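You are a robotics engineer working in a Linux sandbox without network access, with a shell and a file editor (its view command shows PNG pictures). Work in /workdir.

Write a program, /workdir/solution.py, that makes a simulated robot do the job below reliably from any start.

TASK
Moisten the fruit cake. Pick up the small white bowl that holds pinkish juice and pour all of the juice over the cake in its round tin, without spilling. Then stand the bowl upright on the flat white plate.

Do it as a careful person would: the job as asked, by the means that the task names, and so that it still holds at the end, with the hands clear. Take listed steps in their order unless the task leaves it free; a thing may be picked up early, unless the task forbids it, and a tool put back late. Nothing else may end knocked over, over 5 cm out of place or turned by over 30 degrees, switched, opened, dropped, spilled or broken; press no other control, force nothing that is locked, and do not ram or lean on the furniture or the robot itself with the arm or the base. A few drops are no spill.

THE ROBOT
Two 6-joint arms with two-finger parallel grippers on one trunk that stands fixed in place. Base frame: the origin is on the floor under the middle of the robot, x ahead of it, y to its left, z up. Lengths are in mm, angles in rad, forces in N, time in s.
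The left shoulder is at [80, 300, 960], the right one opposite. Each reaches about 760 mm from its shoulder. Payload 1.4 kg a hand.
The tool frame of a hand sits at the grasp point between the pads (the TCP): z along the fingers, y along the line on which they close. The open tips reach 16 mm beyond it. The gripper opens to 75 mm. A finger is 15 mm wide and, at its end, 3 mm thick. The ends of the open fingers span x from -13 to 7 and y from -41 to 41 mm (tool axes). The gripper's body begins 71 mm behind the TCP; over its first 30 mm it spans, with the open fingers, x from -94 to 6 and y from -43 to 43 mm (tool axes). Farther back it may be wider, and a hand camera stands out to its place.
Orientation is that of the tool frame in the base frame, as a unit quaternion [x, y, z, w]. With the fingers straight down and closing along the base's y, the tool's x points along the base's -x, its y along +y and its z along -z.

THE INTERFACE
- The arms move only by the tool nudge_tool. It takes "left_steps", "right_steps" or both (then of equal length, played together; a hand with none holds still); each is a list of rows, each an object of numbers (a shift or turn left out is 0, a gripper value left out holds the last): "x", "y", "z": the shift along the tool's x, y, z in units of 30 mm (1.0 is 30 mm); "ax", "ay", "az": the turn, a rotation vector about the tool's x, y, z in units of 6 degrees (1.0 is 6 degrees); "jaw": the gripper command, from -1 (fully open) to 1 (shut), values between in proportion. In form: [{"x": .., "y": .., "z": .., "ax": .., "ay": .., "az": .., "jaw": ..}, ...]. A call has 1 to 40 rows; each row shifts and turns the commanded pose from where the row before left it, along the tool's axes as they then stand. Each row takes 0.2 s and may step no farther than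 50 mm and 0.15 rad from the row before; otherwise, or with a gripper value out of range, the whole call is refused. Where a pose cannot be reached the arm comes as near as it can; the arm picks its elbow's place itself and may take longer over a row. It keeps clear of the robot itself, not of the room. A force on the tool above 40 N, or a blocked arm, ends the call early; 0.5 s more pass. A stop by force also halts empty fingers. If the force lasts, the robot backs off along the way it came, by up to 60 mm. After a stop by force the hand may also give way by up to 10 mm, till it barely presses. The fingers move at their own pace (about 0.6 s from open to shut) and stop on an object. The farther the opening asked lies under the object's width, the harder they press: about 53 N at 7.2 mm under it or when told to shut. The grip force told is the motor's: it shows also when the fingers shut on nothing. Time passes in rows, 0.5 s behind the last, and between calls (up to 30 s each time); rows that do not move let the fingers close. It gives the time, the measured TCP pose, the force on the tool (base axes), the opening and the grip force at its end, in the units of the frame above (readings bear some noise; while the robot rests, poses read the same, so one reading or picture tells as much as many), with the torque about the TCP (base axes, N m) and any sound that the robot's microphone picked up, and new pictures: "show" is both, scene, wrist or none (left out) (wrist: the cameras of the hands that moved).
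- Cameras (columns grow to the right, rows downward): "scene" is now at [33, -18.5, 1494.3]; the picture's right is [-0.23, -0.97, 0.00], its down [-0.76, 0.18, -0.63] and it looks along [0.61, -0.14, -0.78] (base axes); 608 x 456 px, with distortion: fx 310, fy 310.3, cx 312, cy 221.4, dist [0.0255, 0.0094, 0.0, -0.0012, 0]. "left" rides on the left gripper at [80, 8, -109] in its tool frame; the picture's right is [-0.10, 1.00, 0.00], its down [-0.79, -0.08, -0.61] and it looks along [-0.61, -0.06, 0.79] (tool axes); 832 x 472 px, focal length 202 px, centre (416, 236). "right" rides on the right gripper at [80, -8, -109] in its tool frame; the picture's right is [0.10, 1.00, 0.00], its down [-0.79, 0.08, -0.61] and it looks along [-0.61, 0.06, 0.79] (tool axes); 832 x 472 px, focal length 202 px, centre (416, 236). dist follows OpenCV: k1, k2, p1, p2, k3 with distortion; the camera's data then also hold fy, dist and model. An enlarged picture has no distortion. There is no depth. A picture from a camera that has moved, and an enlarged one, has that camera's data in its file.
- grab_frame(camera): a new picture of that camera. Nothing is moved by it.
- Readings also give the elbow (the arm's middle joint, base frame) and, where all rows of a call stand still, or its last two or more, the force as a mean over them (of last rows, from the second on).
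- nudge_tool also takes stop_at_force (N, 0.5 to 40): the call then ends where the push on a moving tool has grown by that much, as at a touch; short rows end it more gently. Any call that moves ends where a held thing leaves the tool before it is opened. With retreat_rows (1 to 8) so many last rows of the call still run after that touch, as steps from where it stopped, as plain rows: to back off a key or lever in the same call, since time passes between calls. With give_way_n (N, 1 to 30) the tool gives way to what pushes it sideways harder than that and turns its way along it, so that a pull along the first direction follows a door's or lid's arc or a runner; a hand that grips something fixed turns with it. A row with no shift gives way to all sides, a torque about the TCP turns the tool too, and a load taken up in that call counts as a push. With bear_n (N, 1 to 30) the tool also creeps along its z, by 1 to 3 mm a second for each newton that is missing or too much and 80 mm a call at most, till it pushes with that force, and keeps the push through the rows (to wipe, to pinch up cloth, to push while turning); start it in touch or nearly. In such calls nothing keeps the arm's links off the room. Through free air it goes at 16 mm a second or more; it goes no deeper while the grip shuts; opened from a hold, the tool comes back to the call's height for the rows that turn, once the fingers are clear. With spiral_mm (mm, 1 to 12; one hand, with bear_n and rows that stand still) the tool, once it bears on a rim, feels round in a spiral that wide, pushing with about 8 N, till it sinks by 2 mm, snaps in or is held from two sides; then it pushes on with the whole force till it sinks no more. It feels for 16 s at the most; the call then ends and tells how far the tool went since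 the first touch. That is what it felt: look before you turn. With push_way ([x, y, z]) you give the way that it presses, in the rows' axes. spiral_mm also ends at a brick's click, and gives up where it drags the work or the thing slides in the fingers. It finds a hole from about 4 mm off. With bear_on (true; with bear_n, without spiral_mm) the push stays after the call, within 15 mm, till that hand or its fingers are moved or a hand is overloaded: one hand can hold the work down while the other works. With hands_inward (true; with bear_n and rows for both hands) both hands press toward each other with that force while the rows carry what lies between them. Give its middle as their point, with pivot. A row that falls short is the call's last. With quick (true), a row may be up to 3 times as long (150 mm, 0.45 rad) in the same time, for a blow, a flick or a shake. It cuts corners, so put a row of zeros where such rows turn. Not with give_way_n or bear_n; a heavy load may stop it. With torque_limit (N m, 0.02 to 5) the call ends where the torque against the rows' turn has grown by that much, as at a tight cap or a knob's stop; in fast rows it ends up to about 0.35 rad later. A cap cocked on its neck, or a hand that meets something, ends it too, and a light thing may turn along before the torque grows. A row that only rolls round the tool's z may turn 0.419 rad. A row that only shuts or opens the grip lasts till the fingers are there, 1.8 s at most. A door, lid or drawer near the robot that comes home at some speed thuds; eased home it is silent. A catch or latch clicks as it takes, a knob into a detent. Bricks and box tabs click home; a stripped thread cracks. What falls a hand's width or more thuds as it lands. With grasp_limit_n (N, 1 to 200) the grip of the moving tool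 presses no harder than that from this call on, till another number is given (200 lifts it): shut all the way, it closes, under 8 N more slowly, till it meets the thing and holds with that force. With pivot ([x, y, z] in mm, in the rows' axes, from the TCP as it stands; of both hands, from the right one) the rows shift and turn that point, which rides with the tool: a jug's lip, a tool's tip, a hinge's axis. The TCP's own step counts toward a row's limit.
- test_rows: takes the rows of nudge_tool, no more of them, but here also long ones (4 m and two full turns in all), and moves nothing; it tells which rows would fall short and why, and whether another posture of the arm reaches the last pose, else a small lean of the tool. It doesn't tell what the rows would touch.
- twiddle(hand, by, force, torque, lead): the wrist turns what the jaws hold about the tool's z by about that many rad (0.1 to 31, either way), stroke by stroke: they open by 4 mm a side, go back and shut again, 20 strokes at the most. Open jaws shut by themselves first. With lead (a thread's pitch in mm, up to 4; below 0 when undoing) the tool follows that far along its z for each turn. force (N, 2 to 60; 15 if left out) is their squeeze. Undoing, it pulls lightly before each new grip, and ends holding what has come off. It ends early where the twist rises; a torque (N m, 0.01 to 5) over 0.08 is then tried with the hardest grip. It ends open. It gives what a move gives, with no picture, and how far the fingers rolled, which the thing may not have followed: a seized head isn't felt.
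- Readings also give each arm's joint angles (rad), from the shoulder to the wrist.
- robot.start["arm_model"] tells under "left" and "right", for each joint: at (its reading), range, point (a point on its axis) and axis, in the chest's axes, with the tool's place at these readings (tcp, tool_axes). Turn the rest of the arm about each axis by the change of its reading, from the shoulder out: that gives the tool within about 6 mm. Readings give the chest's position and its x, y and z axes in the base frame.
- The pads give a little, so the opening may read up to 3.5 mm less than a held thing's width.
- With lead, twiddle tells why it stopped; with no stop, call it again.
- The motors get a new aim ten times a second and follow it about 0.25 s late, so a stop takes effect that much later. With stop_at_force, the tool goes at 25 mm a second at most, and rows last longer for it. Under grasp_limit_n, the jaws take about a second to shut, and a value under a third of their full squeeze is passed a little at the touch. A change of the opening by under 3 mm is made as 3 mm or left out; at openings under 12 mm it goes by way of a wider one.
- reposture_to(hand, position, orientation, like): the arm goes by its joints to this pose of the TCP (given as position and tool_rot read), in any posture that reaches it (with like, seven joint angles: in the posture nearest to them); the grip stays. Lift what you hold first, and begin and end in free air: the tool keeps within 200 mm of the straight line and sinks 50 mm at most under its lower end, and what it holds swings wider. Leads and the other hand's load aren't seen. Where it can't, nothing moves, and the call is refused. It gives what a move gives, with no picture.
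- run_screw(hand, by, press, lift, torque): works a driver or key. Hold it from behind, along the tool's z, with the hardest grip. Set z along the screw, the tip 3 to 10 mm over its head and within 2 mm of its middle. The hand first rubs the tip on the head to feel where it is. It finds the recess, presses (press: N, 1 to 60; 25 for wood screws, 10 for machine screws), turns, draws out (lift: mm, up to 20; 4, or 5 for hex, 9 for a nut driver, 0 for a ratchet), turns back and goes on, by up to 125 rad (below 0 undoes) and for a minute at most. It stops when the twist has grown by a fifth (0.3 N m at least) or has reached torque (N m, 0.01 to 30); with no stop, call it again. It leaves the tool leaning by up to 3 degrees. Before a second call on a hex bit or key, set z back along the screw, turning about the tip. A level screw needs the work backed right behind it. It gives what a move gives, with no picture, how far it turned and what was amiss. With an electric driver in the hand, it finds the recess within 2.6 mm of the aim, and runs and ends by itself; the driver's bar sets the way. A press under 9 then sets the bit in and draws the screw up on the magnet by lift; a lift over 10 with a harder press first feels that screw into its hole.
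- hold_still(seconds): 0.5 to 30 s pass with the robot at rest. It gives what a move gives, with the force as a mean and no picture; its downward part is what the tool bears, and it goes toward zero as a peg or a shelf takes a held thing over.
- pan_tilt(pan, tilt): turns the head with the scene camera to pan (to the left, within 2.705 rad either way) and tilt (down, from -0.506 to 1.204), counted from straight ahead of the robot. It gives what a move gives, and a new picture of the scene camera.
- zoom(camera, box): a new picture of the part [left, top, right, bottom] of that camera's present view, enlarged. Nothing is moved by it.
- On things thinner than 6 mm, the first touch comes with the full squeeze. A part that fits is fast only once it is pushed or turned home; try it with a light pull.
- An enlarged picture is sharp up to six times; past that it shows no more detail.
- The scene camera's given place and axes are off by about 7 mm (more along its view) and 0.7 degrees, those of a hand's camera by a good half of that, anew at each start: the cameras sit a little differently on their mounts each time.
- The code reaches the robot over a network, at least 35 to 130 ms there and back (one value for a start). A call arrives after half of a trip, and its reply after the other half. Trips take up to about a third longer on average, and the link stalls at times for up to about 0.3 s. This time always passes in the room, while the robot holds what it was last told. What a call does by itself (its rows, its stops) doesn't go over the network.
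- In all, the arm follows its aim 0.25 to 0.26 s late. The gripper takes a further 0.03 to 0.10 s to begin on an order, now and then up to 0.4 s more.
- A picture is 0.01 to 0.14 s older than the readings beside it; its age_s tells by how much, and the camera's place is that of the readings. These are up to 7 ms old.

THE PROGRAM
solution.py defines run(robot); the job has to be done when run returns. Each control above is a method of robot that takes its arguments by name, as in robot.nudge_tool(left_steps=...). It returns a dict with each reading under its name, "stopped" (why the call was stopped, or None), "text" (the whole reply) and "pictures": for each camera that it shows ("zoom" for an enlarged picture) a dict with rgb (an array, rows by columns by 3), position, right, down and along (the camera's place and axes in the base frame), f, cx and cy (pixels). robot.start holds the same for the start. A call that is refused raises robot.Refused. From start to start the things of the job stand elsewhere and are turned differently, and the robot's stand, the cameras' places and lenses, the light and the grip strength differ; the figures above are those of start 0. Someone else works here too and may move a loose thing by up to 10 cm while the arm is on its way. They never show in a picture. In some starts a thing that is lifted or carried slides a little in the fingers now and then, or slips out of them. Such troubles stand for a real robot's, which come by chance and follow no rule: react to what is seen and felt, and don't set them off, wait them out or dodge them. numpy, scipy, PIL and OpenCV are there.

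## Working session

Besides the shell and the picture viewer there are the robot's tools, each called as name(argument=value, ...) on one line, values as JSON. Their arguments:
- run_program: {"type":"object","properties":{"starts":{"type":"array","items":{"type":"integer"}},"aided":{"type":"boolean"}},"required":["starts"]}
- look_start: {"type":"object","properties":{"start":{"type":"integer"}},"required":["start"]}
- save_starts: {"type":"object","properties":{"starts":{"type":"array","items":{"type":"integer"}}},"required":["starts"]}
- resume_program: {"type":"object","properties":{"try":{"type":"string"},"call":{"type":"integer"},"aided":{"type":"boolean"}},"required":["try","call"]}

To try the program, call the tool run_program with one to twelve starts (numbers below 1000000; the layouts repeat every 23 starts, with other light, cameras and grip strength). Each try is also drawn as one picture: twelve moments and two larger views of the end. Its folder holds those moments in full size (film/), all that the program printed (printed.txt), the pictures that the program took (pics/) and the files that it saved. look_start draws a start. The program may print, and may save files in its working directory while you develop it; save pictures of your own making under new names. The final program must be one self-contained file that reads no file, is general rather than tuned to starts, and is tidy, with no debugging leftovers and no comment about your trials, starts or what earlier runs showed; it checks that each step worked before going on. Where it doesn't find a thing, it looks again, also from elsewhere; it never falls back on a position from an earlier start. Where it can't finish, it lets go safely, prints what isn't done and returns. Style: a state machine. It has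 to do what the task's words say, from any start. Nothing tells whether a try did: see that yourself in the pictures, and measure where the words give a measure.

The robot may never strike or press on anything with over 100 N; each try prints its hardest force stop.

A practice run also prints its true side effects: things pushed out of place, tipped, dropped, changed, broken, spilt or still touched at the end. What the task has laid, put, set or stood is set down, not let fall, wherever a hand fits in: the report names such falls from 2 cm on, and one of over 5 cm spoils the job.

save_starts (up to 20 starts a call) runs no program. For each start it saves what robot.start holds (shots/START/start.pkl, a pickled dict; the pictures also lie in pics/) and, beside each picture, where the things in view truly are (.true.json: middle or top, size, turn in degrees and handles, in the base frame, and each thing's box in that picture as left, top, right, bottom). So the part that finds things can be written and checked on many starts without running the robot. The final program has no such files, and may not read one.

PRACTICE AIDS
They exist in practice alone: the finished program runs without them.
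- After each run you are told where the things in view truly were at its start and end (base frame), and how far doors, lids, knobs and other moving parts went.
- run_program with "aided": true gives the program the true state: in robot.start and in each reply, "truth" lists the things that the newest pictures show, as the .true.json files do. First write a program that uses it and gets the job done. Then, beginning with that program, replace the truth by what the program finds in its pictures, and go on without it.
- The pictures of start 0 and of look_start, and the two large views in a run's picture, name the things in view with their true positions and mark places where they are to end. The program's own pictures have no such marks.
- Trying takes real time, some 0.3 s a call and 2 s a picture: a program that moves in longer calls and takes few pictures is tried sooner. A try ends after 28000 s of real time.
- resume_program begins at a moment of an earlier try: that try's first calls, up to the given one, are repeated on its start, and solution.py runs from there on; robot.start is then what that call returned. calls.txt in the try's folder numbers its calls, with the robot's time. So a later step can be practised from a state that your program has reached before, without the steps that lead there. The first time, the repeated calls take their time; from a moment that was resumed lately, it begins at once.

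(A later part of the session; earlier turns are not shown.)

```bash
cd /workdir; cat src/f_job.py
```

```text
# ---------------------------------------------------------------- the job

HEAD_POSES = ((0.0, 0.85), (0.35, 0.8), (-0.35, 0.8), (0.0, 1.05))
STEPS_BACK = ((0.0, 70.0), (50.0, 110.0), (100.0, 150.0))
LEAST_WIDTH, BEAD_WIDTH, MOST_WIDTH = 1.5, 2.0, 16.0
SOME_JUICE = 0.04
MOST_VISITS, MOST_TROUBLES = 10, 3


class Job:
    """The state machine. A state is a method that gives the next state, or None at the end."""

    def __init__(self, robot):
        self.robot = robot
        self.arms = [Arm(robot, "left", 1.0), Arm(robot, "right", -1.0)]
        self.scene_shift = np.zeros(3)  # from where the head sees things to where a hand does
        self.layout = self.plan = self.pouring = self.rest = None
        self.held = None  # the tool in the bowl's frame, while the bowl is in the hand
        self.first_width = None  # the opening of the fresh grip
        self.left_at = None  # where the bowl's rim was when it last left the hand
        self.poured = self.placed = self.stood_still = self.quitting = False
        self.visits, self.troubles = Counter(), Counter()

    def run(self):
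        state = self.survey
        while state:
            self.visits[state] += 1
            if self.visits[state] > MOST_VISITS or self.troubles[state] >= MOST_TROUBLES:
                state = self.give_up
            try:
                state = state()
            except (Trouble, self.robot.Refused) as trouble:
                print(f"Trouble in {state.__name__}: {trouble}")
                self.troubles[state] += 1
                state = self.recover
        if not self.poured:
            print("Not done: the juice has not been poured over the cake.")
        if not self.placed:
            print("Not done: the bowl does not stand upright on the plate.")
        if self.poured and self.placed:
            print("Done: the juice is on the cake and the bowl stands on the plate.")

    # ---- states

    def survey(self):
        """Park the arms, find the things and see what is left to do."""
        for arm in self.arms:
            arm.take_posture(PARKED)
            arm.gauge_camera()
        if self.quitting:
            return None
        former = self.layout
        self.layout, juice = self.find_things()
        self.stood_still = former is not None and apart(former.bowl, self.layout.bowl) < 10.0
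        self.poured = self.poured and not juice
        self.placed = (tilt_of(self.layout.axis) < rad(8)
                       and apart(self.layout.bowl, self.layout.plate) < WELL_RADIUS - 22.0)
        return None if self.poured and self.placed else self.approach

    def approach(self):
        """Choose hand and grip, and find the bowl from above with that hand's camera."""
        self.plan = self.choose_plan(self.arms, None, 40.0)
        self.arm.follow(self.plan.overlook(self.layout), BRISK, self.plan.opening)
        self.sight_bowl(70.0, 48.0, 0.1)
        self.plan = self.choose_plan([self.arm], self.plan, 12.0)
        return self.aim

    def aim(self):
        """Hover over the bowl's wall, turned to take it, and find the bowl once more."""
        former = self.plan
        self.arm.go(former.tool(self.layout, [100.0, 80.0]), CAREFUL, 7.0, former.opening)
        self.sight_bowl(24.0, 18.0, 0.05)
        self.plan = self.choose_plan([self.arm], former, 12.0)
        change = inv(former.tool(self.layout)) @ self.plan.tool(self.layout)
        return self.take if norm(rotation_vector(change)) < rad(12) else self.aim

    def take(self):
        """Come down over the bowl's wall and pinch it."""
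        arm, plan = self.arm, self.plan
        way = plan.tool(self.layout, np.linspace(70.0, 0.0, 8))
        if arm.go(way, GENTLE, 2.0, plan.opening) > 14.0:
            raise Trouble("the hand did not get to the bowl's wall")
        arm.set_jaws(0.0, grasp_limit_n=60.0)
        self.placed, self.held, self.first_width = False, plan.grip, arm.opening
        self.check_hold()
        return self.lift

    def lift(self):
        """Raise the bowl to where it passes over everything."""
        bowls = climb(self.arm, self.held, self.bowl, self.layout)
        self.arm.go(bowls[:4] @ self.held, GENTLE, 8.0)
        self.check_hold()
        self.arm.go(bowls[min(4, len(bowls) - 1):] @ self.held, CAREFUL, 6.0)
        self.check_hold()
        if self.bowl[2, 3] < CARRY_HEIGHT - 25.0:
            raise Trouble("the bowl did not come up")
        if self.quitting:
            return self.carry_to_counter
        if self.poured:
            return self.carry_to_plate
        return self.carry_to_cake if self.plan.pours else self.carry_to_counter

    def carry_to_cake(self):
        """Bring the bowl over the cake, and make sure that the tin is still under it."""
        cost, self.pouring = best_pour(self.arm, self.held, self.layout)
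        if cost >= BARRED:
            return self.carry_to_counter
        self.carry(pour_bowls(*self.pouring, 0.0))
        if still_there(self.look_past_bowl(), self.layout.tin, UP, TIN_RIM, 0.45):
            return self.pour
        return self.seek_tin

    def seek_tin(self):
        """Take the bowl out of the way and find the tin anew."""
        former = self.layout.tin
        for up, back in STEPS_BACK[1:]:
            self.step_back(self.bowl, up, back)
            for view in (self.scene(*HEAD_POSES[0]), self.look_past_bowl()):
                ring = find_tin(view, former + disc(130.0, 13.0), 0.0, 0.03)
                if ring:
                    self.layout.tin = view.at_height(ring.middle, TIN_TOP)
                    return self.carry_to_cake if apart(self.layout.tin, former) > 15.0 else self.pour
        raise Trouble("the tin could not be found")

    def pour(self):
        """Tip the bowl slowly past the vertical, let it drain and right it."""
        bowls = pour_bowls(*self.pouring, np.linspace(0.0, POUR_TILT, 21))
        self.carry(bowls[0])
        self.arm.follow(bowls @ self.held, GENTLE)
        self.robot.hold_still(seconds=2.5)
        self.check_hold()
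        self.poured = tilt_of(self.bowl[:3, 2]) > rad(80)
        self.arm.go(bowls[::-1] @ self.held, 1.5 * CAREFUL, 8.0)
        self.check_hold()
        return self.inspect if self.poured else self.carry_to_cake

    def inspect(self):
        """Show the bowl to the head's camera, and pour again if juice is left."""
        scene = self.scene(*HEAD_POSES[0])
        showing = best_showing(self.arm, self.held, self.bowl, self.layout, scene.position)
        if showing is None or self.visits[self.inspect] > 2:
            return self.carry_to_plate
        self.carry(showing)
        close = self.zoom(scene, self.bowl[:3, 3], 100.0)
        ring = seek_ring(close, self.bowl[:3, 3], BOWL_RIM, 36.0, 0.0, 0.08, self.bowl[:3, 2])
        self.poured = ring.support < 0.5 or juice_share(close, ring) < SOME_JUICE
        return self.carry_to_plate if self.poured else self.carry_to_cake

    def carry_to_plate(self):
        """Bring the bowl over the plate, and find the plate with the hand's camera."""
        cost, self.rest = best_on_plate(self.arm, self.held, self.layout)
        if cost >= BARRED:
            return self.carry_to_counter
        above = climb(self.arm, self.held, self.rest, self.layout)[-1]
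        for up, back in STEPS_BACK:
            self.step_back(above, up, back)
            ring = seek_ring(self.look_past_bowl(), self.layout.plate, PLATE_RIM, 120.0, 6.0, 0.03)
            if ring.support > 0.8:
                self.layout.plate = np.r_[ring.middle[:2], PLATE_TOP]
                cost, self.rest = best_on_plate(self.arm, self.held, self.layout)
                return self.set_down if cost < BARRED else self.carry_to_counter
        raise Trouble("the plate could not be found")

    def carry_to_counter(self):
        """Choose a bare spot of the counter to stand the bowl on."""
        spot = relay_spot(self.layout)
        cost, self.rest = best_standing(self.arm, self.held, spot, self.layout)
        if cost >= BARRED and self.layout.bowl_on_counter:
            self.rest = self.layout.bowls(self.plan.yaw)
        return self.set_down

    def set_down(self):
        """Lower the bowl until it is felt to stand."""
        arm, layout = self.arm, self.layout
        way = climb(arm, self.held, self.rest, layout)[::-1]
        self.carry(way[0])
        arm.go(way[:-5] @ self.held, CAREFUL, 4.0)
        if (apart(self.rest[:3, 3], layout.plate) < WELL_RADIUS and not self.troubles[self.set_down]
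                and not still_there(self.look_past_bowl(), layout.plate, UP, PLATE_RIM, 0.5)):
            raise Trouble("the plate is not under the bowl")
        self.check_hold()
        arm.go(way[-5:-2] @ self.held, GENTLE, 3.0)
        self.check_hold()
        heights = []
        for above in np.arange(12.0, -50.0, -4.0):
            arm.follow(shifted(self.rest, above * UP) @ self.held, CREEP)
            heights.append(self.bowl[2, 3] - self.rest[2, 3])
            steps = 3 if heights[-1] < 7.0 else 8
            if len(heights) > steps and heights[-1 - steps] - heights[-1] < 1.1 * steps:
                return self.let_go
        raise Trouble("the bowl met nothing to stand on")

    def let_go(self):
        """Open the hand and draw it up, clear of the bowl's wall."""
        if self.held is not None:
            self.left_at, self.held = self.bowl[:3, 3], None
        self.arm.set_jaws(max(self.arm.opening, GRIP_OPENING))
        if self.arm.opening < GRIP_OPENING - 10.0:
            raise Trouble("the hand did not open")
        heights = np.linspace(10.0, 70.0, 7)
        self.arm.follow(drawn_back(self.arm.tool, heights, 0.3 * heights), GENTLE)
        return self.survey

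    def recover(self):
        """Go on from a safe state after a step has failed."""
        if self.held is not None:
            return self.lift if self.holds_wall() else self.let_go
        near_bowl = self.plan and norm(self.arm.tool[:3, 3] - self.layout.bowl) < 90.0
        return self.let_go if near_bowl else self.survey

    def give_up(self):
        """Stand the bowl down, let go and park; where even that fails, stop."""
        if self.quitting:
            return None
        self.quitting = True
        self.visits.clear()
        self.troubles.clear()
        return self.recover

    # ---- holding and carrying

    @property
    def arm(self):
        return self.plan.arm

    @property
    def bowl(self):
        return self.arm.tool @ inv(self.held)

    def choose_plan(self, arms, former, doubt):
        """The best plan; if need be, for a bowl that stands up to `doubt` nearer than it seems."""
        for nearer in np.linspace(0.0, doubt, 3):
            bowl = self.layout.bowl - nearer * unit(self.layout.bowl * LEVEL)
            plan = best_plan(arms, replace(self.layout, bowl=bowl), self.poured, former)
            if plan:
                return plan
        raise Trouble("the bowl is out of reach")

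    def holds_wall(self):
        return LEAST_WIDTH < self.arm.opening < MOST_WIDTH

    def check_hold(self):
        """Make sure that the bowl is in the hand. The grip narrows as the curved wall slides out."""
        if not self.holds_wall():
            raise Trouble("the bowl's wall is not between the fingers")
        share = (self.first_width - self.arm.opening) / max(self.first_width - BEAD_WIDTH, 1.0)
        self.held = self.plan.slid(np.clip(share, 0.0, 1.0))

    def carry(self, bowl):
        """Take the bowl to this pose, and make up for a slide on the way."""
        self.arm.follow(sweep(self.arm, self.bowl, bowl)[1:] @ self.held,
                        1.5 * CAREFUL if self.poured else CAREFUL)
        self.check_hold()
        self.arm.settle(bowl @ self.held, 7.0)

    def step_back(self, bowl, up, back):
        tool = drawn_back(bowl @ self.held, up, back)
        self.carry(reachable_near(self.arm, tool, self.layout, BOWL_WALL) @ inv(self.held))

    # ---- looking

    def scene(self, pan, tilt):
        picture = self.robot.pan_tilt(pan=pan, tilt=tilt)["pictures"]["scene"]
        return View(picture, "scene", pose(self.scene_shift))

    def zoom(self, view, point, radius):
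        """An enlarged view round a point, made to show rims."""
        reply = self.robot.zoom(camera=view.camera, box=view.box(point, radius))
        close = View(reply["pictures"]["zoom"], view.camera, view.correction)
        close.keep_ridges(2.2 * BOWL_WALL * close.scale(point))
        return close

    def look_past_bowl(self):
        view = self.arm.look()
        view.ignore(carried(self.bowl, BOWL_POINTS))
        return view

    def overviews(self):
        """Views of the counter: with the head turned several ways, then from each hand."""
        for pan, tilt in HEAD_POSES:
            yield self.scene(pan, tilt)
        for arm in self.arms:
            arm.take_posture(OVERLOOKING)
            try:
                yield arm.look()
            finally:
                arm.take_posture(PARKED)

    def find_things(self):
        """The layout, and whether the bowl holds juice."""
        tin = plate = bowl = None
        with closing(self.overviews()) as views:
            for view in views:
                ring = find_tin(view, work_area(TIN_TOP, 12.0), 0.0, 0.02) if tin is None else None
                tin = view.at_height(ring.middle, TIN_TOP) if ring else tin
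                plate = find_plate(view) if plate is None else plate
                bowl = bowl or self.find_bowl(view, tin, plate)
                if bowl and tin is not None and plate is not None:
                    ring, juice = bowl
                    clutter = find_clutter(view, ring.middle, tin, plate)
                    return Layout(ring.middle, ring.normal, tin, plate, clutter), juice
        found = {"bowl": bowl, "tin": tin, "plate": plate}
        raise Trouble("not found: " + ", ".join(name for name in found if found[name] is None))

    def find_bowl(self, view, tin, plate):
        """The bowl's rim and whether it holds juice, or None."""
        handled = self.left_at is not None
        for guess in [self.left_at] * handled + bowl_guesses(view, 3):
            close = self.zoom(view, guess, 100.0)
            ring = seek_ring(close, guess, BOWL_RIM, 36.0, 0.0, 0.03)
            juice = juice_share(close, ring) > SOME_JUICE
            middle = standing_rim(close, ring, tin, plate)
            if (ring.support > 0.7 and tilt_of(ring.normal) < rad(6) and (juice or handled)
                    and abs(ring.middle[2] - middle[2]) < 30.0 and white_wall(close, ring) > 0.6):
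                return Ring(middle, UP, ring.support), juice
        return self.find_tilted_bowl(view) if handled and view.camera == "scene" else None

    def find_tilted_bowl(self, view):
        """As find_bowl. Two tilts look alike in one view, so the hand's view decides."""
        below = np.r_[self.left_at[:2], TIN_TOP]
        close = self.zoom(view, below, 180.0)
        rings = seek_tilted_rings(close, below, BOWL_RIM, 130.0, TIN_TOP + np.array([-24, 4, 32]))
        rings = [ring for ring in rings if white_wall(close, ring) > 0.5]
        if not rings:
            return None
        self.arm.take_posture(OVERLOOKING, rings[0].middle)
        near = self.arm.look()
        pairs = [(ring, seek_ring(near, ring.middle, BOWL_RIM, 30.0, 18.0, 0.08, ring.normal))
                 for ring in rings]
        self.arm.take_posture(PARKED)
        ring, seen = max(pairs, key=lambda two: two[1].support - norm(two[0].normal - two[1].normal))
        return (seen, juice_share(close, ring) > SOME_JUICE) if seen.support > 0.6 else None

    def sight_bowl(self, search, rise, tilt):
        """Find the bowl with the hand's camera. On the counter, it also shows the arm's errors."""
        arm, layout = self.arm, self.layout
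        ring = seek_ring(arm.look(), layout.bowl, BOWL_RIM, search, rise, tilt, layout.axis)
        middle = ring.middle if ring.support > 0.72 else None
        if middle is not None and layout.bowl_on_counter:
            middle = arm.learn_from(ring, layout.bowl)
        if middle is None or (apart(middle, layout.bowl) > 33.0 and not self.stood_still):
            raise Trouble("the bowl is not where it was seen")
        if layout.bowl_on_counter:
            self.scene_shift = self.scene_shift + middle - layout.bowl
            self.layout = layout.moved(middle - layout.bowl)
        else:
            self.layout = replace(layout, bowl=middle, axis=ring.normal)


def run(robot):
    Job(robot).run()
```

```bash
cd /workdir; cat tmp/dev.py; echo ------; cat tmp/lg.sh; echo ------; cat tmp/rings.py; echo ------; cat tmp/common.py; echo -----; cat tmp/t12.py; ls runs | tail -40
```

```text
# ======================================================= development logging only
import time as _time, functools as _ft, pickle as _pk
import builtins as _b
_log = open('log.txt', 'w')
def print(*a):
    _b.print(*a, file=_log, flush=True)
    if str(a[0]).startswith(('Trouble', 'Not done', 'Done')): _b.print(*a)
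np.set_printoptions(precision=1, suppress=True, linewidth=220)
_S = {'n': 0, 'pics': 0, 'job': None, 'true': {}, 'views': []}
def _deg(T): return np.degrees(rotation_vector(T))
class _Proxy:
    def __init__(s, r): s._r = r; s.start = r.start; s.Refused = r.Refused; s._truth(r.start)
    def _truth(s, r):
        for t in r.get('truth', []) or []:
            p = np.array(t.get('centre', t.get('top')), float); old = _S['true'].get(t['name'])
            if t['name'] == 'small bowl':
                j = _S['job']; o = ''
                if j and j.held is not None: o = f"| est {carried(j.bowl, np.array([[0,0,-23.]]))[0]} tilt {np.degrees(tilt_of(j.bowl[:3,2])):.0f}"
                if old is None or norm(old - p) > .5 or o: print('        TRUE bowl', p, 'tilt', t.get('tilt'), o)
            elif old is None:
                if t['name'] in ('cake tin', 'side plate'): print('        TRUE', t['name'], p)
            elif norm(old - p) > 2 and t['name'] in ('cake tin', 'side plate'): print('        TRUE MOVED', t['name'], old, '->', p)
            _S['true'][t['name']] = p
    def __getattr__(s, name):
        def call(**kw):
            r = getattr(s._r, name)(**kw); _S['n'] += 1; _S['last'] = r; _S['pics'] += len(r.get('pictures') or {})
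            if 'time' in r:
                _S.setdefault('raw', []).append(dict(n=_S['n'], **{k: v for k, v in r.items() if k not in ('pictures', 'text')})); _pk.dump(_S['raw'], open('raw.pkl', 'wb'))
            if name != 'nudge_tool': print(f"    #{_S['n']} {name} {kw if name != 'reposture_to' else (np.array(kw['position']), np.array(r[kw['hand'] + '_position']), r['stopped'])} t={r.get('time')}")
            if name != 'nudge_tool': s._truth(r)
            return r
        return call
_send = Arm.send
def _logsend(self, commands, opening=None, **o):
    c0 = joints_for(self.origin, commands[-2] if len(commands) > 1 else self.command)[0]
    try: return _send(self, commands, opening, **o)
    finally:
        r = _S['last']; q = joints_for(self.origin, commands[-1])[0]; m, spare = joints_for(self.origin, self.reading)
        print(f"    #{_S['n']} {self.name[0]} {len(commands):2d}r t={r['time']} at {self.tool[:3,3]} cmderr {(self.reading - commands[-1])[:3,3]} dq {np.degrees(m - q)} bias {np.degrees(self.bias)} spare {spare:.0f} w {self.opening} F {norm(r[self.name+'_ft_force']):.0f}", r['stopped'] or '', r.get('sound', ''))
        self.robot._truth(r)
        extra = [k for k in r if k not in self.robot.start and 'stop' not in k and 'joints allow' not in k and 'mean force' not in k]
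        if extra: print('       extra', {k: r[k] for k in extra})
Arm.send = _logsend
def _wrap(name, fmt):
    f = globals()[name]
    def g(*a, **k):
        t = _time.process_time(); r = f(*a, **k)
        print(f"      {name}: {fmt(r, *a)} ({_time.process_time() - t:.1f}s)"); return r
    globals()[name] = g
def _keep(kind, view, **d):
    _S['views'].append(dict(kind=kind, n=_S['n'], camera=view.camera, correction=view.correction, pos=carried(inv(view.correction), view.position[None])[0], along=view.axes[2] @ view.correction[:3,:3], f=view.focal[0], k=_S['pics'], **d))
    _pk.dump(_S['views'], open('views.pkl', 'wb')); return ''
_wrap('seek_ring', lambda r, v, m, rim, *a: f"R{rim.radius:.0f} {r.middle} off {r.middle - m} tilt {np.degrees(r.normal[:2])} sup {r.support:.2f}" + _keep('ring', v, middle=r.middle, normal=r.normal, radius=rim.radius, guess=m, args=a, clear=np.packbits(v.clear > .5)))
_wrap('mount_error', lambda r, v, T, o: f"{r}" + _keep('mount', v, tool=T, opening=o, found=r))
_wrap('find_plate', lambda r, *a: r)
_wrap('juice_share', lambda r, v, ring: f"{r:.3f} wall {white_wall(v, ring):.2f}")
def _still(r, v, m, n, rim, least):
    g = fit_ring(v, m, rim, (5.0, 0.015), max(4.0, 5.0 * v.scale(m)), n)
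    return f"{r} R{rim.radius:.0f} off {g.middle - m} flat {v.at_height(g.middle, m[2]) - m} sup {g.support:.2f}" + _keep('still', v, middle=g.middle, normal=g.normal, radius=rim.radius, guess=m, clear=np.packbits(v.clear > .5))
_wrap('still_there', _still)
_wrap('seek_tilted_rings', lambda rs, v, *a: [f"{r.middle} n {np.degrees(r.normal[:2])} sup {r.support:.2f}" for r in rs])
_wrap('best_plan', lambda p, *a: p and f"{p.arm.name} finger {p.finger} lean {np.degrees(p.lean):.0f} skew {np.degrees(p.skew):.0f} yaw {np.degrees(p.yaw):.0f} pours {p.pours} cost {p.cost:.2f}")
_wrap('best_showing', lambda b, *a: None if b is None else f"{b[:3,3]} tilt {np.degrees(tilt_of(b[:3,2])):.0f}")
_learn = Arm.learn_from
def _loglearn(self, ring, height):
    r = _learn(self, ring, height); print('      offsets', np.degrees(self.offsets), 'middle', r, '' if r is not None else 'REJECTED'); return r
Arm.learn_from = _loglearn
def _state(name):
    f = getattr(Job, name)
    @_ft.wraps(f)
    def g(self):
        print('==', name); return f(self)
    setattr(Job, name, g)
for _n in 'survey approach aim take lift carry_to_cake seek_tin pour inspect carry_to_plate carry_to_counter set_down let_go recover give_up'.split(): _state(_n)
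def run(robot):
    j = _S['job'] = Job(_Proxy(robot)); j.run()
------
#!/bin/sh
# lg.sh run [from] [to] : compact log
f=/workdir/runs/$1/log.txt; [ -f $f ] || f=/workdir/runs/$1/printed.txt
python3 - "$f" "${2:-0}" "${3:-9999}" <<'P'
import sys,re
n=0;out=[]
for l in open(sys.argv[1]):
    m=re.match(r'\s+#(\d+)',l)
    if m: n=int(m.group(1))
    if not int(sys.argv[2])<=n<=int(sys.argv[3]): continue
    l=re.sub(r' dq \[.*?\] bias \[.*?\]','',l.rstrip()); l=re.sub(r' cmderr \[.*?\]','',l); l=re.sub(r' \(\d+\.\ds\)','',l)
    l=re.sub(r'\s+',' ',l).replace('[ ','[').replace('. ',' ').replace('.]',']').replace('TRUE bowl','T')
    if l.startswith(' T [') and out: out[-1]+=' ||'+l
    else: out.append(l)
print('\n'.join(out))
P
------
exec(open('/workdir/tmp/common.py').read())
ims=[]
for a in sys.argv[1:]:
    run,n=a.split(':');vs,pics=views(run)
    for v in vs:
        if v['kind'] in('ring','still') and v['n']==int(n):
            w=V(v['pic'],v['correction'])
            P=w.project(v['middle']+circle(v['radius'],120)@righting(v['normal']))
            c=P.mean(0);h=max(np.ptp(P[:,0])*.75,np.ptp(P[:,1])*1.0,70)
            box=[int(x) for x in np.r_[np.maximum(c-[h,.75*h],0),np.minimum(c+[h,.75*h],w.size)]]
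            im=draw(w,[P,w.project(v['guess']+circle(v['radius'],40))],box,k=600/(box[2]-box[0]))
            cv2.putText(im,a,(5,20),0,.6,(255,255,0),2); ims.append(im); print(a,'camera',w.position,'dist',norm(w.position-v['middle']).round(),v['middle'])
save(ims,min(3,len(ims)))
------
import json,time,pickle,sys,glob,os
exec(''.join(open(n).read() for n in sorted(glob.glob('/workdir/src/[a-f]_*.py'))))
np.set_printoptions(precision=1,suppress=True,linewidth=200)
def load(path):
    p=json.load(open(path.replace('.png','.json')));p['rgb']=cv2.imread(path)[...,::-1].copy();return p
def V(p,c=np.eye(4)): return View(load(p) if isinstance(p,str) else p,'x',c)
def truth(i): return {t['name']:np.array(t.get('centre',t.get('top'))) for t in json.load(open(f'/workdir/shots/{i}/pics/000_scene.true.json'))['things']}
def start(i): return pickle.load(open(f'/workdir/shots/{i}/start.pkl','rb'))
def tool_of(p,side=-1):
    A=np.array([p[k] for k in('right','down','along')]).T
    s=-side
    c=np.array([[0.10*s,1.00,0.0],[-0.79,0.08*s,-0.61],[-0.61,0.06*s,0.79]]).T
    u,_,vt=np.linalg.svd(c);c=u@vt
    R=A@c.T
    return pose(np.array(p['position'])-R@[80,8*side,-109],R)
def draw(v,pts,box=None,k=3,gamma=.7,col=((0,255,0),(255,0,0),(0,255,255),(255,0,255))):
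    x0,y0,x1,y1=box or (0,0,*map(int,v.size))
    im=cv2.resize((255*(np.clip(v.rgb,0,255)/255)**gamma)[y0:y1,x0:x1].astype(np.uint8),None,fx=k,fy=k,interpolation=cv2.INTER_CUBIC)
    for P,c in zip(pts,col):
        for p in np.clip(P,-1e4,1e4): cv2.circle(im,(int(round((p[0]-x0+.5)*k-.5)),int(round((p[1]-y0+.5)*k-.5))),1,c,-1)
    return im
def save(ims,cols,name='/workdir/tmp/o.png'):
    h=max(i.shape[0] for i in ims);w=max(i.shape[1] for i in ims);o=np.zeros((h*((len(ims)+cols-1)//cols),w*cols,3),np.uint8)
    for k,i in enumerate(ims): o[h*(k//cols):h*(k//cols)+i.shape[0],w*(k%cols):w*(k%cols)+i.shape[1]]=i
    cv2.imwrite(name,o[...,::-1])
class FakeRobot:
    def __init__(s,i): s.start=start(i)
def views(run):
    """records of views.pkl with .view attached (matched to pics in order)"""
    d=f'/workdir/runs/{run}'
    vs=pickle.load(open(d+'/views.pkl','rb'))
    pics=[p for p in sorted(glob.glob(d+'/pics/*.png')) if not os.path.basename(p).startswith('000')]
    js=[json.load(open(p.replace('.png','.json'))) for p in pics]
    for v in vs:
        if 'pos' in v:
            k=int(np.argmin([norm(np.array(j['position'])-v['pos'])+abs(j['f']-v['f'])+norm(np.array(j['along'])-v['along'])*100+(1e-6*abs(i-v['k'])) for i,j in enumerate(js)]))
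            v['pic']=pics[k]
    return vs,pics
-----
exec(open('/workdir/tmp/common.py').read())
from multiprocessing import Pool
def seek2(view, middle, rim, search, rise, tilt, normal=UP,cap=4.0):
    step = max(search / 20.0, 3.0)
    lifts = np.arange(-(rise // step), rise // step + 1) * step
    middles = (middle + disc(search, step)[:, None] + lifts[:, None] * UP).reshape(-1, 3)
    blur = float(np.clip(0.6 * step * view.scale(middle), 1.5, cap))
    scores = ring_scores(view, middles, rim, blur, normal)
    shown = np.c_[view.project(middles), rim.radius * view.scale(middles), middles*1e-6]
    G=[g[3:]*1e6 for g in peaks(shown, scores, 5*blur, 10)]
    return [fit_ring(view, g, rim, (15.0, tilt), 4.0 * blur, normal) for g in G]
def job(run):
    out=[]
    vs,pics=views(run)
    for v in vs:
        if v['kind']=='ring' and v['camera'] in('left','right') and v['radius']<110:
            w=V(v['pic'],v['correction']);w.clear=np.unpackbits(v['clear'])[:w.clear.size].reshape(w.clear.shape).astype(np.float32)
            rim=BOWL_RIM if v['radius']<60 else PLATE_RIM
            a=seek_ring(w,v['guess'],rim,*v['args']);rs=seek2(w,v['guess'],rim,*v['args']);k=int(np.argmax([round(r.support,2) for r in rs]));b=rs[k]
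            wrong=[r.support for r in rs if norm(r.middle-b.middle)>6]
            out.append(f"{run} {v['n']} R{v['radius']:.0f} old {a.support:.2f} new {b.support:.2f} rank {k} diff {norm(a.middle-b.middle):.1f} other {max(wrong+[0]):.2f} {b.middle-v['guess']}")
    return out
with Pool(8) as p:
    for o in p.map(job,[os.path.basename(d) for d in sorted(glob.glob('/workdir/runs/01[2-9]_*'))]): print('\n'.join(o))
009_start3
009_start4
009_start5
010_start10
010_start11
010_start12
010_start13
010_start14
010_start15
010_start16
010_start17
010_start6
010_start7
010_start8
010_start9
011_start17
012_start14
012_start18
013_start12
013_start14
013_start17
013_start19
013_start20
013_start21
013_start22
013_start9
014_start12
014_start19
014_start20
014_start4
015_start14
015_start15
015_start2
015_start37
016_start14
016_start18
016_start37
017_start14
017_start20
017_start37
```

```bash
cd /workdir; sh tmp/lg.sh 017_start37 30 70 | cut -c1-200; python3 tmp/rings.py 017_start37:44 017_start37:51 017_start37:58
```

```text
 #30 l 2r t=66.9 at [527.5 -24.4 946.5] spare 125 w 3.8 F 1 || T [572 -21 939] tilt 25 | est [564.9 7.2 930.2] tilt 0
 #31 l 2r t=67.9 at [527.7 -24.3 942.1] spare 126 w 3.8 F 1 || T [573 -22 934] tilt 25 | est [565.1 7.4 925.7] tilt 0
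 #32 l 2r t=69.0 at [528.2 -24.8 938.6] spare 126 w 3.8 F 2 || T [573 -22 931] tilt 25 | est [565.6 6.9 922.2] tilt 0
 #33 l 2r t=70.0 at [529.6 -24.4 938.7] spare 128 w 3.8 F 5 || T [574 -23 931] tilt 26 | est [567.2 7.2 922.5] tilt 1
 #34 l 2r t=71.1 at [530.3 -25.7 938.1] spare 129 w 3.8 F 3 || T [576 -24 932] tilt 27 | est [568.1 5.8 922 ] tilt 1
 #35 l 2r t=72.2 at [531.3 -26.5 937.9] spare 130 w 3.8 F 3 || T [577 -25 932] tilt 27 | est [569.2 4.9 922 ] tilt 2
== let_go
 #36 l 6r t=74.2 at [531.6 -26.7 938.4] spare 130 w 43.8 F 2 || T [585 -35 925] tilt 0
 #37 l 13r t=77.4 at [519.7 -15.6 1008.8] spare 125 w 43.8 F 4
== survey
 #38 l 7r t=79.5 at [498.7 -0.6 1050.4] spare 123 w 43.8 F 4
 #39 l 21r t=84.3 at [270.7 562.8 1157.4] spare 187 w 74.8 F 3
 #40 pan_tilt {'pan': 0.0, 'tilt': 0.85} t=85.5
 seek_ring: R118 [613.9 -249.3 971.9] off [-18.1 10.7 -3.1] tilt [0 0.2] sup 1.00
 find_plate: [524.1 232.8 920 ]
 #41 zoom {'camera': 'scene', 'box': [271, 184, 352, 245]} t=None
 seek_ring: R52 [584.8 7.2 959.5] off [16.2 1.9 14.5] tilt [1.4 0.5] sup 0.24
 juice_share: 0.192 wall 0.80
 #42 zoom {'camera': 'scene', 'box': [284, 176, 363, 236]} t=None
 seek_ring: R52 [604.5 -34.7 950.4] off [6.6 -1.5 -7.1] tilt [0 0.3] sup 0.99
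 juice_share: 0.330 wall 1.00
== approach
 best_plan: right finger -1 lean 57 skew 0 yaw 135 pours True cost 1.43
 #43 r 21r t=94.8 at [515.1 -21.8 1044.2] spare 37 w 44.0 F 2
 #44 r 1r t=95.7 at [515.1 -21.8 1044.1] spare 37 w 44.0 F 6
 seek_ring: R52 [594.3 -61.8 998.5] off [-13 -26.9 51 ] tilt [9.2 -1.8] sup 0.81
 offsets [0 0 1.5 0 0 0 ] middle None REJECTED
Trouble in approach: the bowl is not where it was seen
== recover
== survey
 #45 r 4r t=98.2 at [510.6 -25.7 1050 ] spare 34 w 44.0 F 2
 #46 r 20r t=102.9 at [268 -560.9 1150.3] spare 185 w 75.0 F 4
 #47 pan_tilt {'pan': 0.0, 'tilt': 0.85} t=104.0
 seek_ring: R118 [614.1 -249.4 971.8] off [-17.9 10.6 -3.2] tilt [-0 0.2] sup 1.00
 find_plate: [524.1 232.7 920 ]
 #48 zoom {'camera': 'scene', 'box': [271, 184, 352, 245]} t=None
 seek_ring: R52 [585.5 7.4 958.9] off [16.9 2 13.9] tilt [1.5 0.6] sup 0.23
 juice_share: 0.188 wall 0.80
 #49 zoom {'camera': 'scene', 'box': [284, 176, 363, 236]} t=None
 seek_ring: R52 [604.5 -34.7 950.3] off [6.8 -1.4 -7.2] tilt [0.1 0.3] sup 0.99
 juice_share: 0.329 wall 1.00
== approach
 best_plan: right finger -1 lean 57 skew 0 yaw 135 pours True cost 1.43
 #50 r 21r t=112.9 at [514.4 -21.2 1044.4] spare 37 w 44.0 F 7
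 #51 r 1r t=113.7 at [514.4 -21.2 1044.5] spare 37 w 44.0 F 6
 seek_ring: R52 [596.7 -61.9 997.3] off [-10.7 -27 49.8] tilt [8.7 -1.5] sup 0.74
 offsets [0 0 1.5 0 0 0 ] middle None REJECTED
Trouble in approach: the bowl is not where it was seen
== recover
== survey
 #52 r 4r t=116.2 at [509.8 -24.7 1052.4] spare 34 w 44.0 F 2
 #53 r 20r t=120.9 at [268.1 -560.4 1149.3] spare 187 w 75.0 F 6
 #54 pan_tilt {'pan': 0.0, 'tilt': 0.85} t=122.0
 seek_ring: R118 [613.9 -249.3 971.9] off [-18.1 10.7 -3.1] tilt [0 0.2] sup 1.00
 find_plate: [524.1 232.7 920 ]
 #55 zoom {'camera': 'scene', 'box': [271, 184, 352, 245]} t=None
 seek_ring: R52 [584.2 7.3 960.1] off [15.7 1.9 15.1] tilt [1.3 0.6] sup 0.27
 juice_share: 0.190 wall 0.80
 #56 zoom {'camera': 'scene', 'box': [284, 176, 363, 236]} t=None
 seek_ring: R52 [604.5 -34.7 950.4] off [6.7 -1.4 -7.1] tilt [0.1 0.3] sup 0.99
 juice_share: 0.329 wall 1.00
== approach
 best_plan: right finger -1 lean 57 skew 0 yaw 135 pours True cost 1.43
 #57 r 21r t=131.3 at [514.1 -21.4 1045.9] spare 37 w 44.0 F 4
 #58 r 1r t=132.2 at [514 -21.4 1045.9] spare 37 w 44.0 F 4
 seek_ring: R52 [594.6 -62 998.6] off [-12.8 -27 51.1] tilt [8.7 -1.8] sup 0.78
 offsets [0 0 1.5 0 0 0 ] middle None REJECTED
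Trouble in approach: the bowl is not where it was seen
== recover
== survey
 #59 r 4r t=134.7 at [509.8 -24.7 1050.8] spare 34 w 44.0 F 3
 #60 r 20r t=139.4 at [267.4 -561.3 1148.9] spare 186 w 75.0 F 2
 #61 pan_tilt {'pan': 0.0, 'tilt': 0.85} t=140.5
 seek_ring: R118 [614 -249.4 971.8] off [-18 10.6 -3.2] tilt [0 0.2] sup 1.00
 find_plate: [524.1 232.8 920 ]
 #62 zoom {'camera': 'scene', 'box': [271, 184, 352, 245]} t=None
 seek_ring: R52 [584.7 7.2 959.5] off [16.1 1.9 14.5] tilt [1.1 -0.3] sup 0.23
 juice_share: 0.193 wall 0.80
 #63 zoom {'camera': 'scene', 'box': [284, 176, 363, 236]} t=None
 seek_ring: R52 [604.5 -34.7 950.3] off [6.8 -1.4 -7.3] tilt [0.1 0.3] sup 0.99
 juice_share: 0.330 wall 1.00
== give_up
== recover
== survey
Not done: the juice has not been poured over the cake.
Not done: the bowl does not stand upright on the plate.
017_start37:44 camera [ 412.8 -108.9 1083.2] dist 206.0 [594.3 -61.8 998.5]
017_start37:51 camera [ 412.  -108.6 1083.5] dist 209.0 [596.7 -61.9 997.3]
017_start37:58 camera [ 411.7 -108.7 1084.4] dist 207.0 [594.6 -62.  998.6]
```

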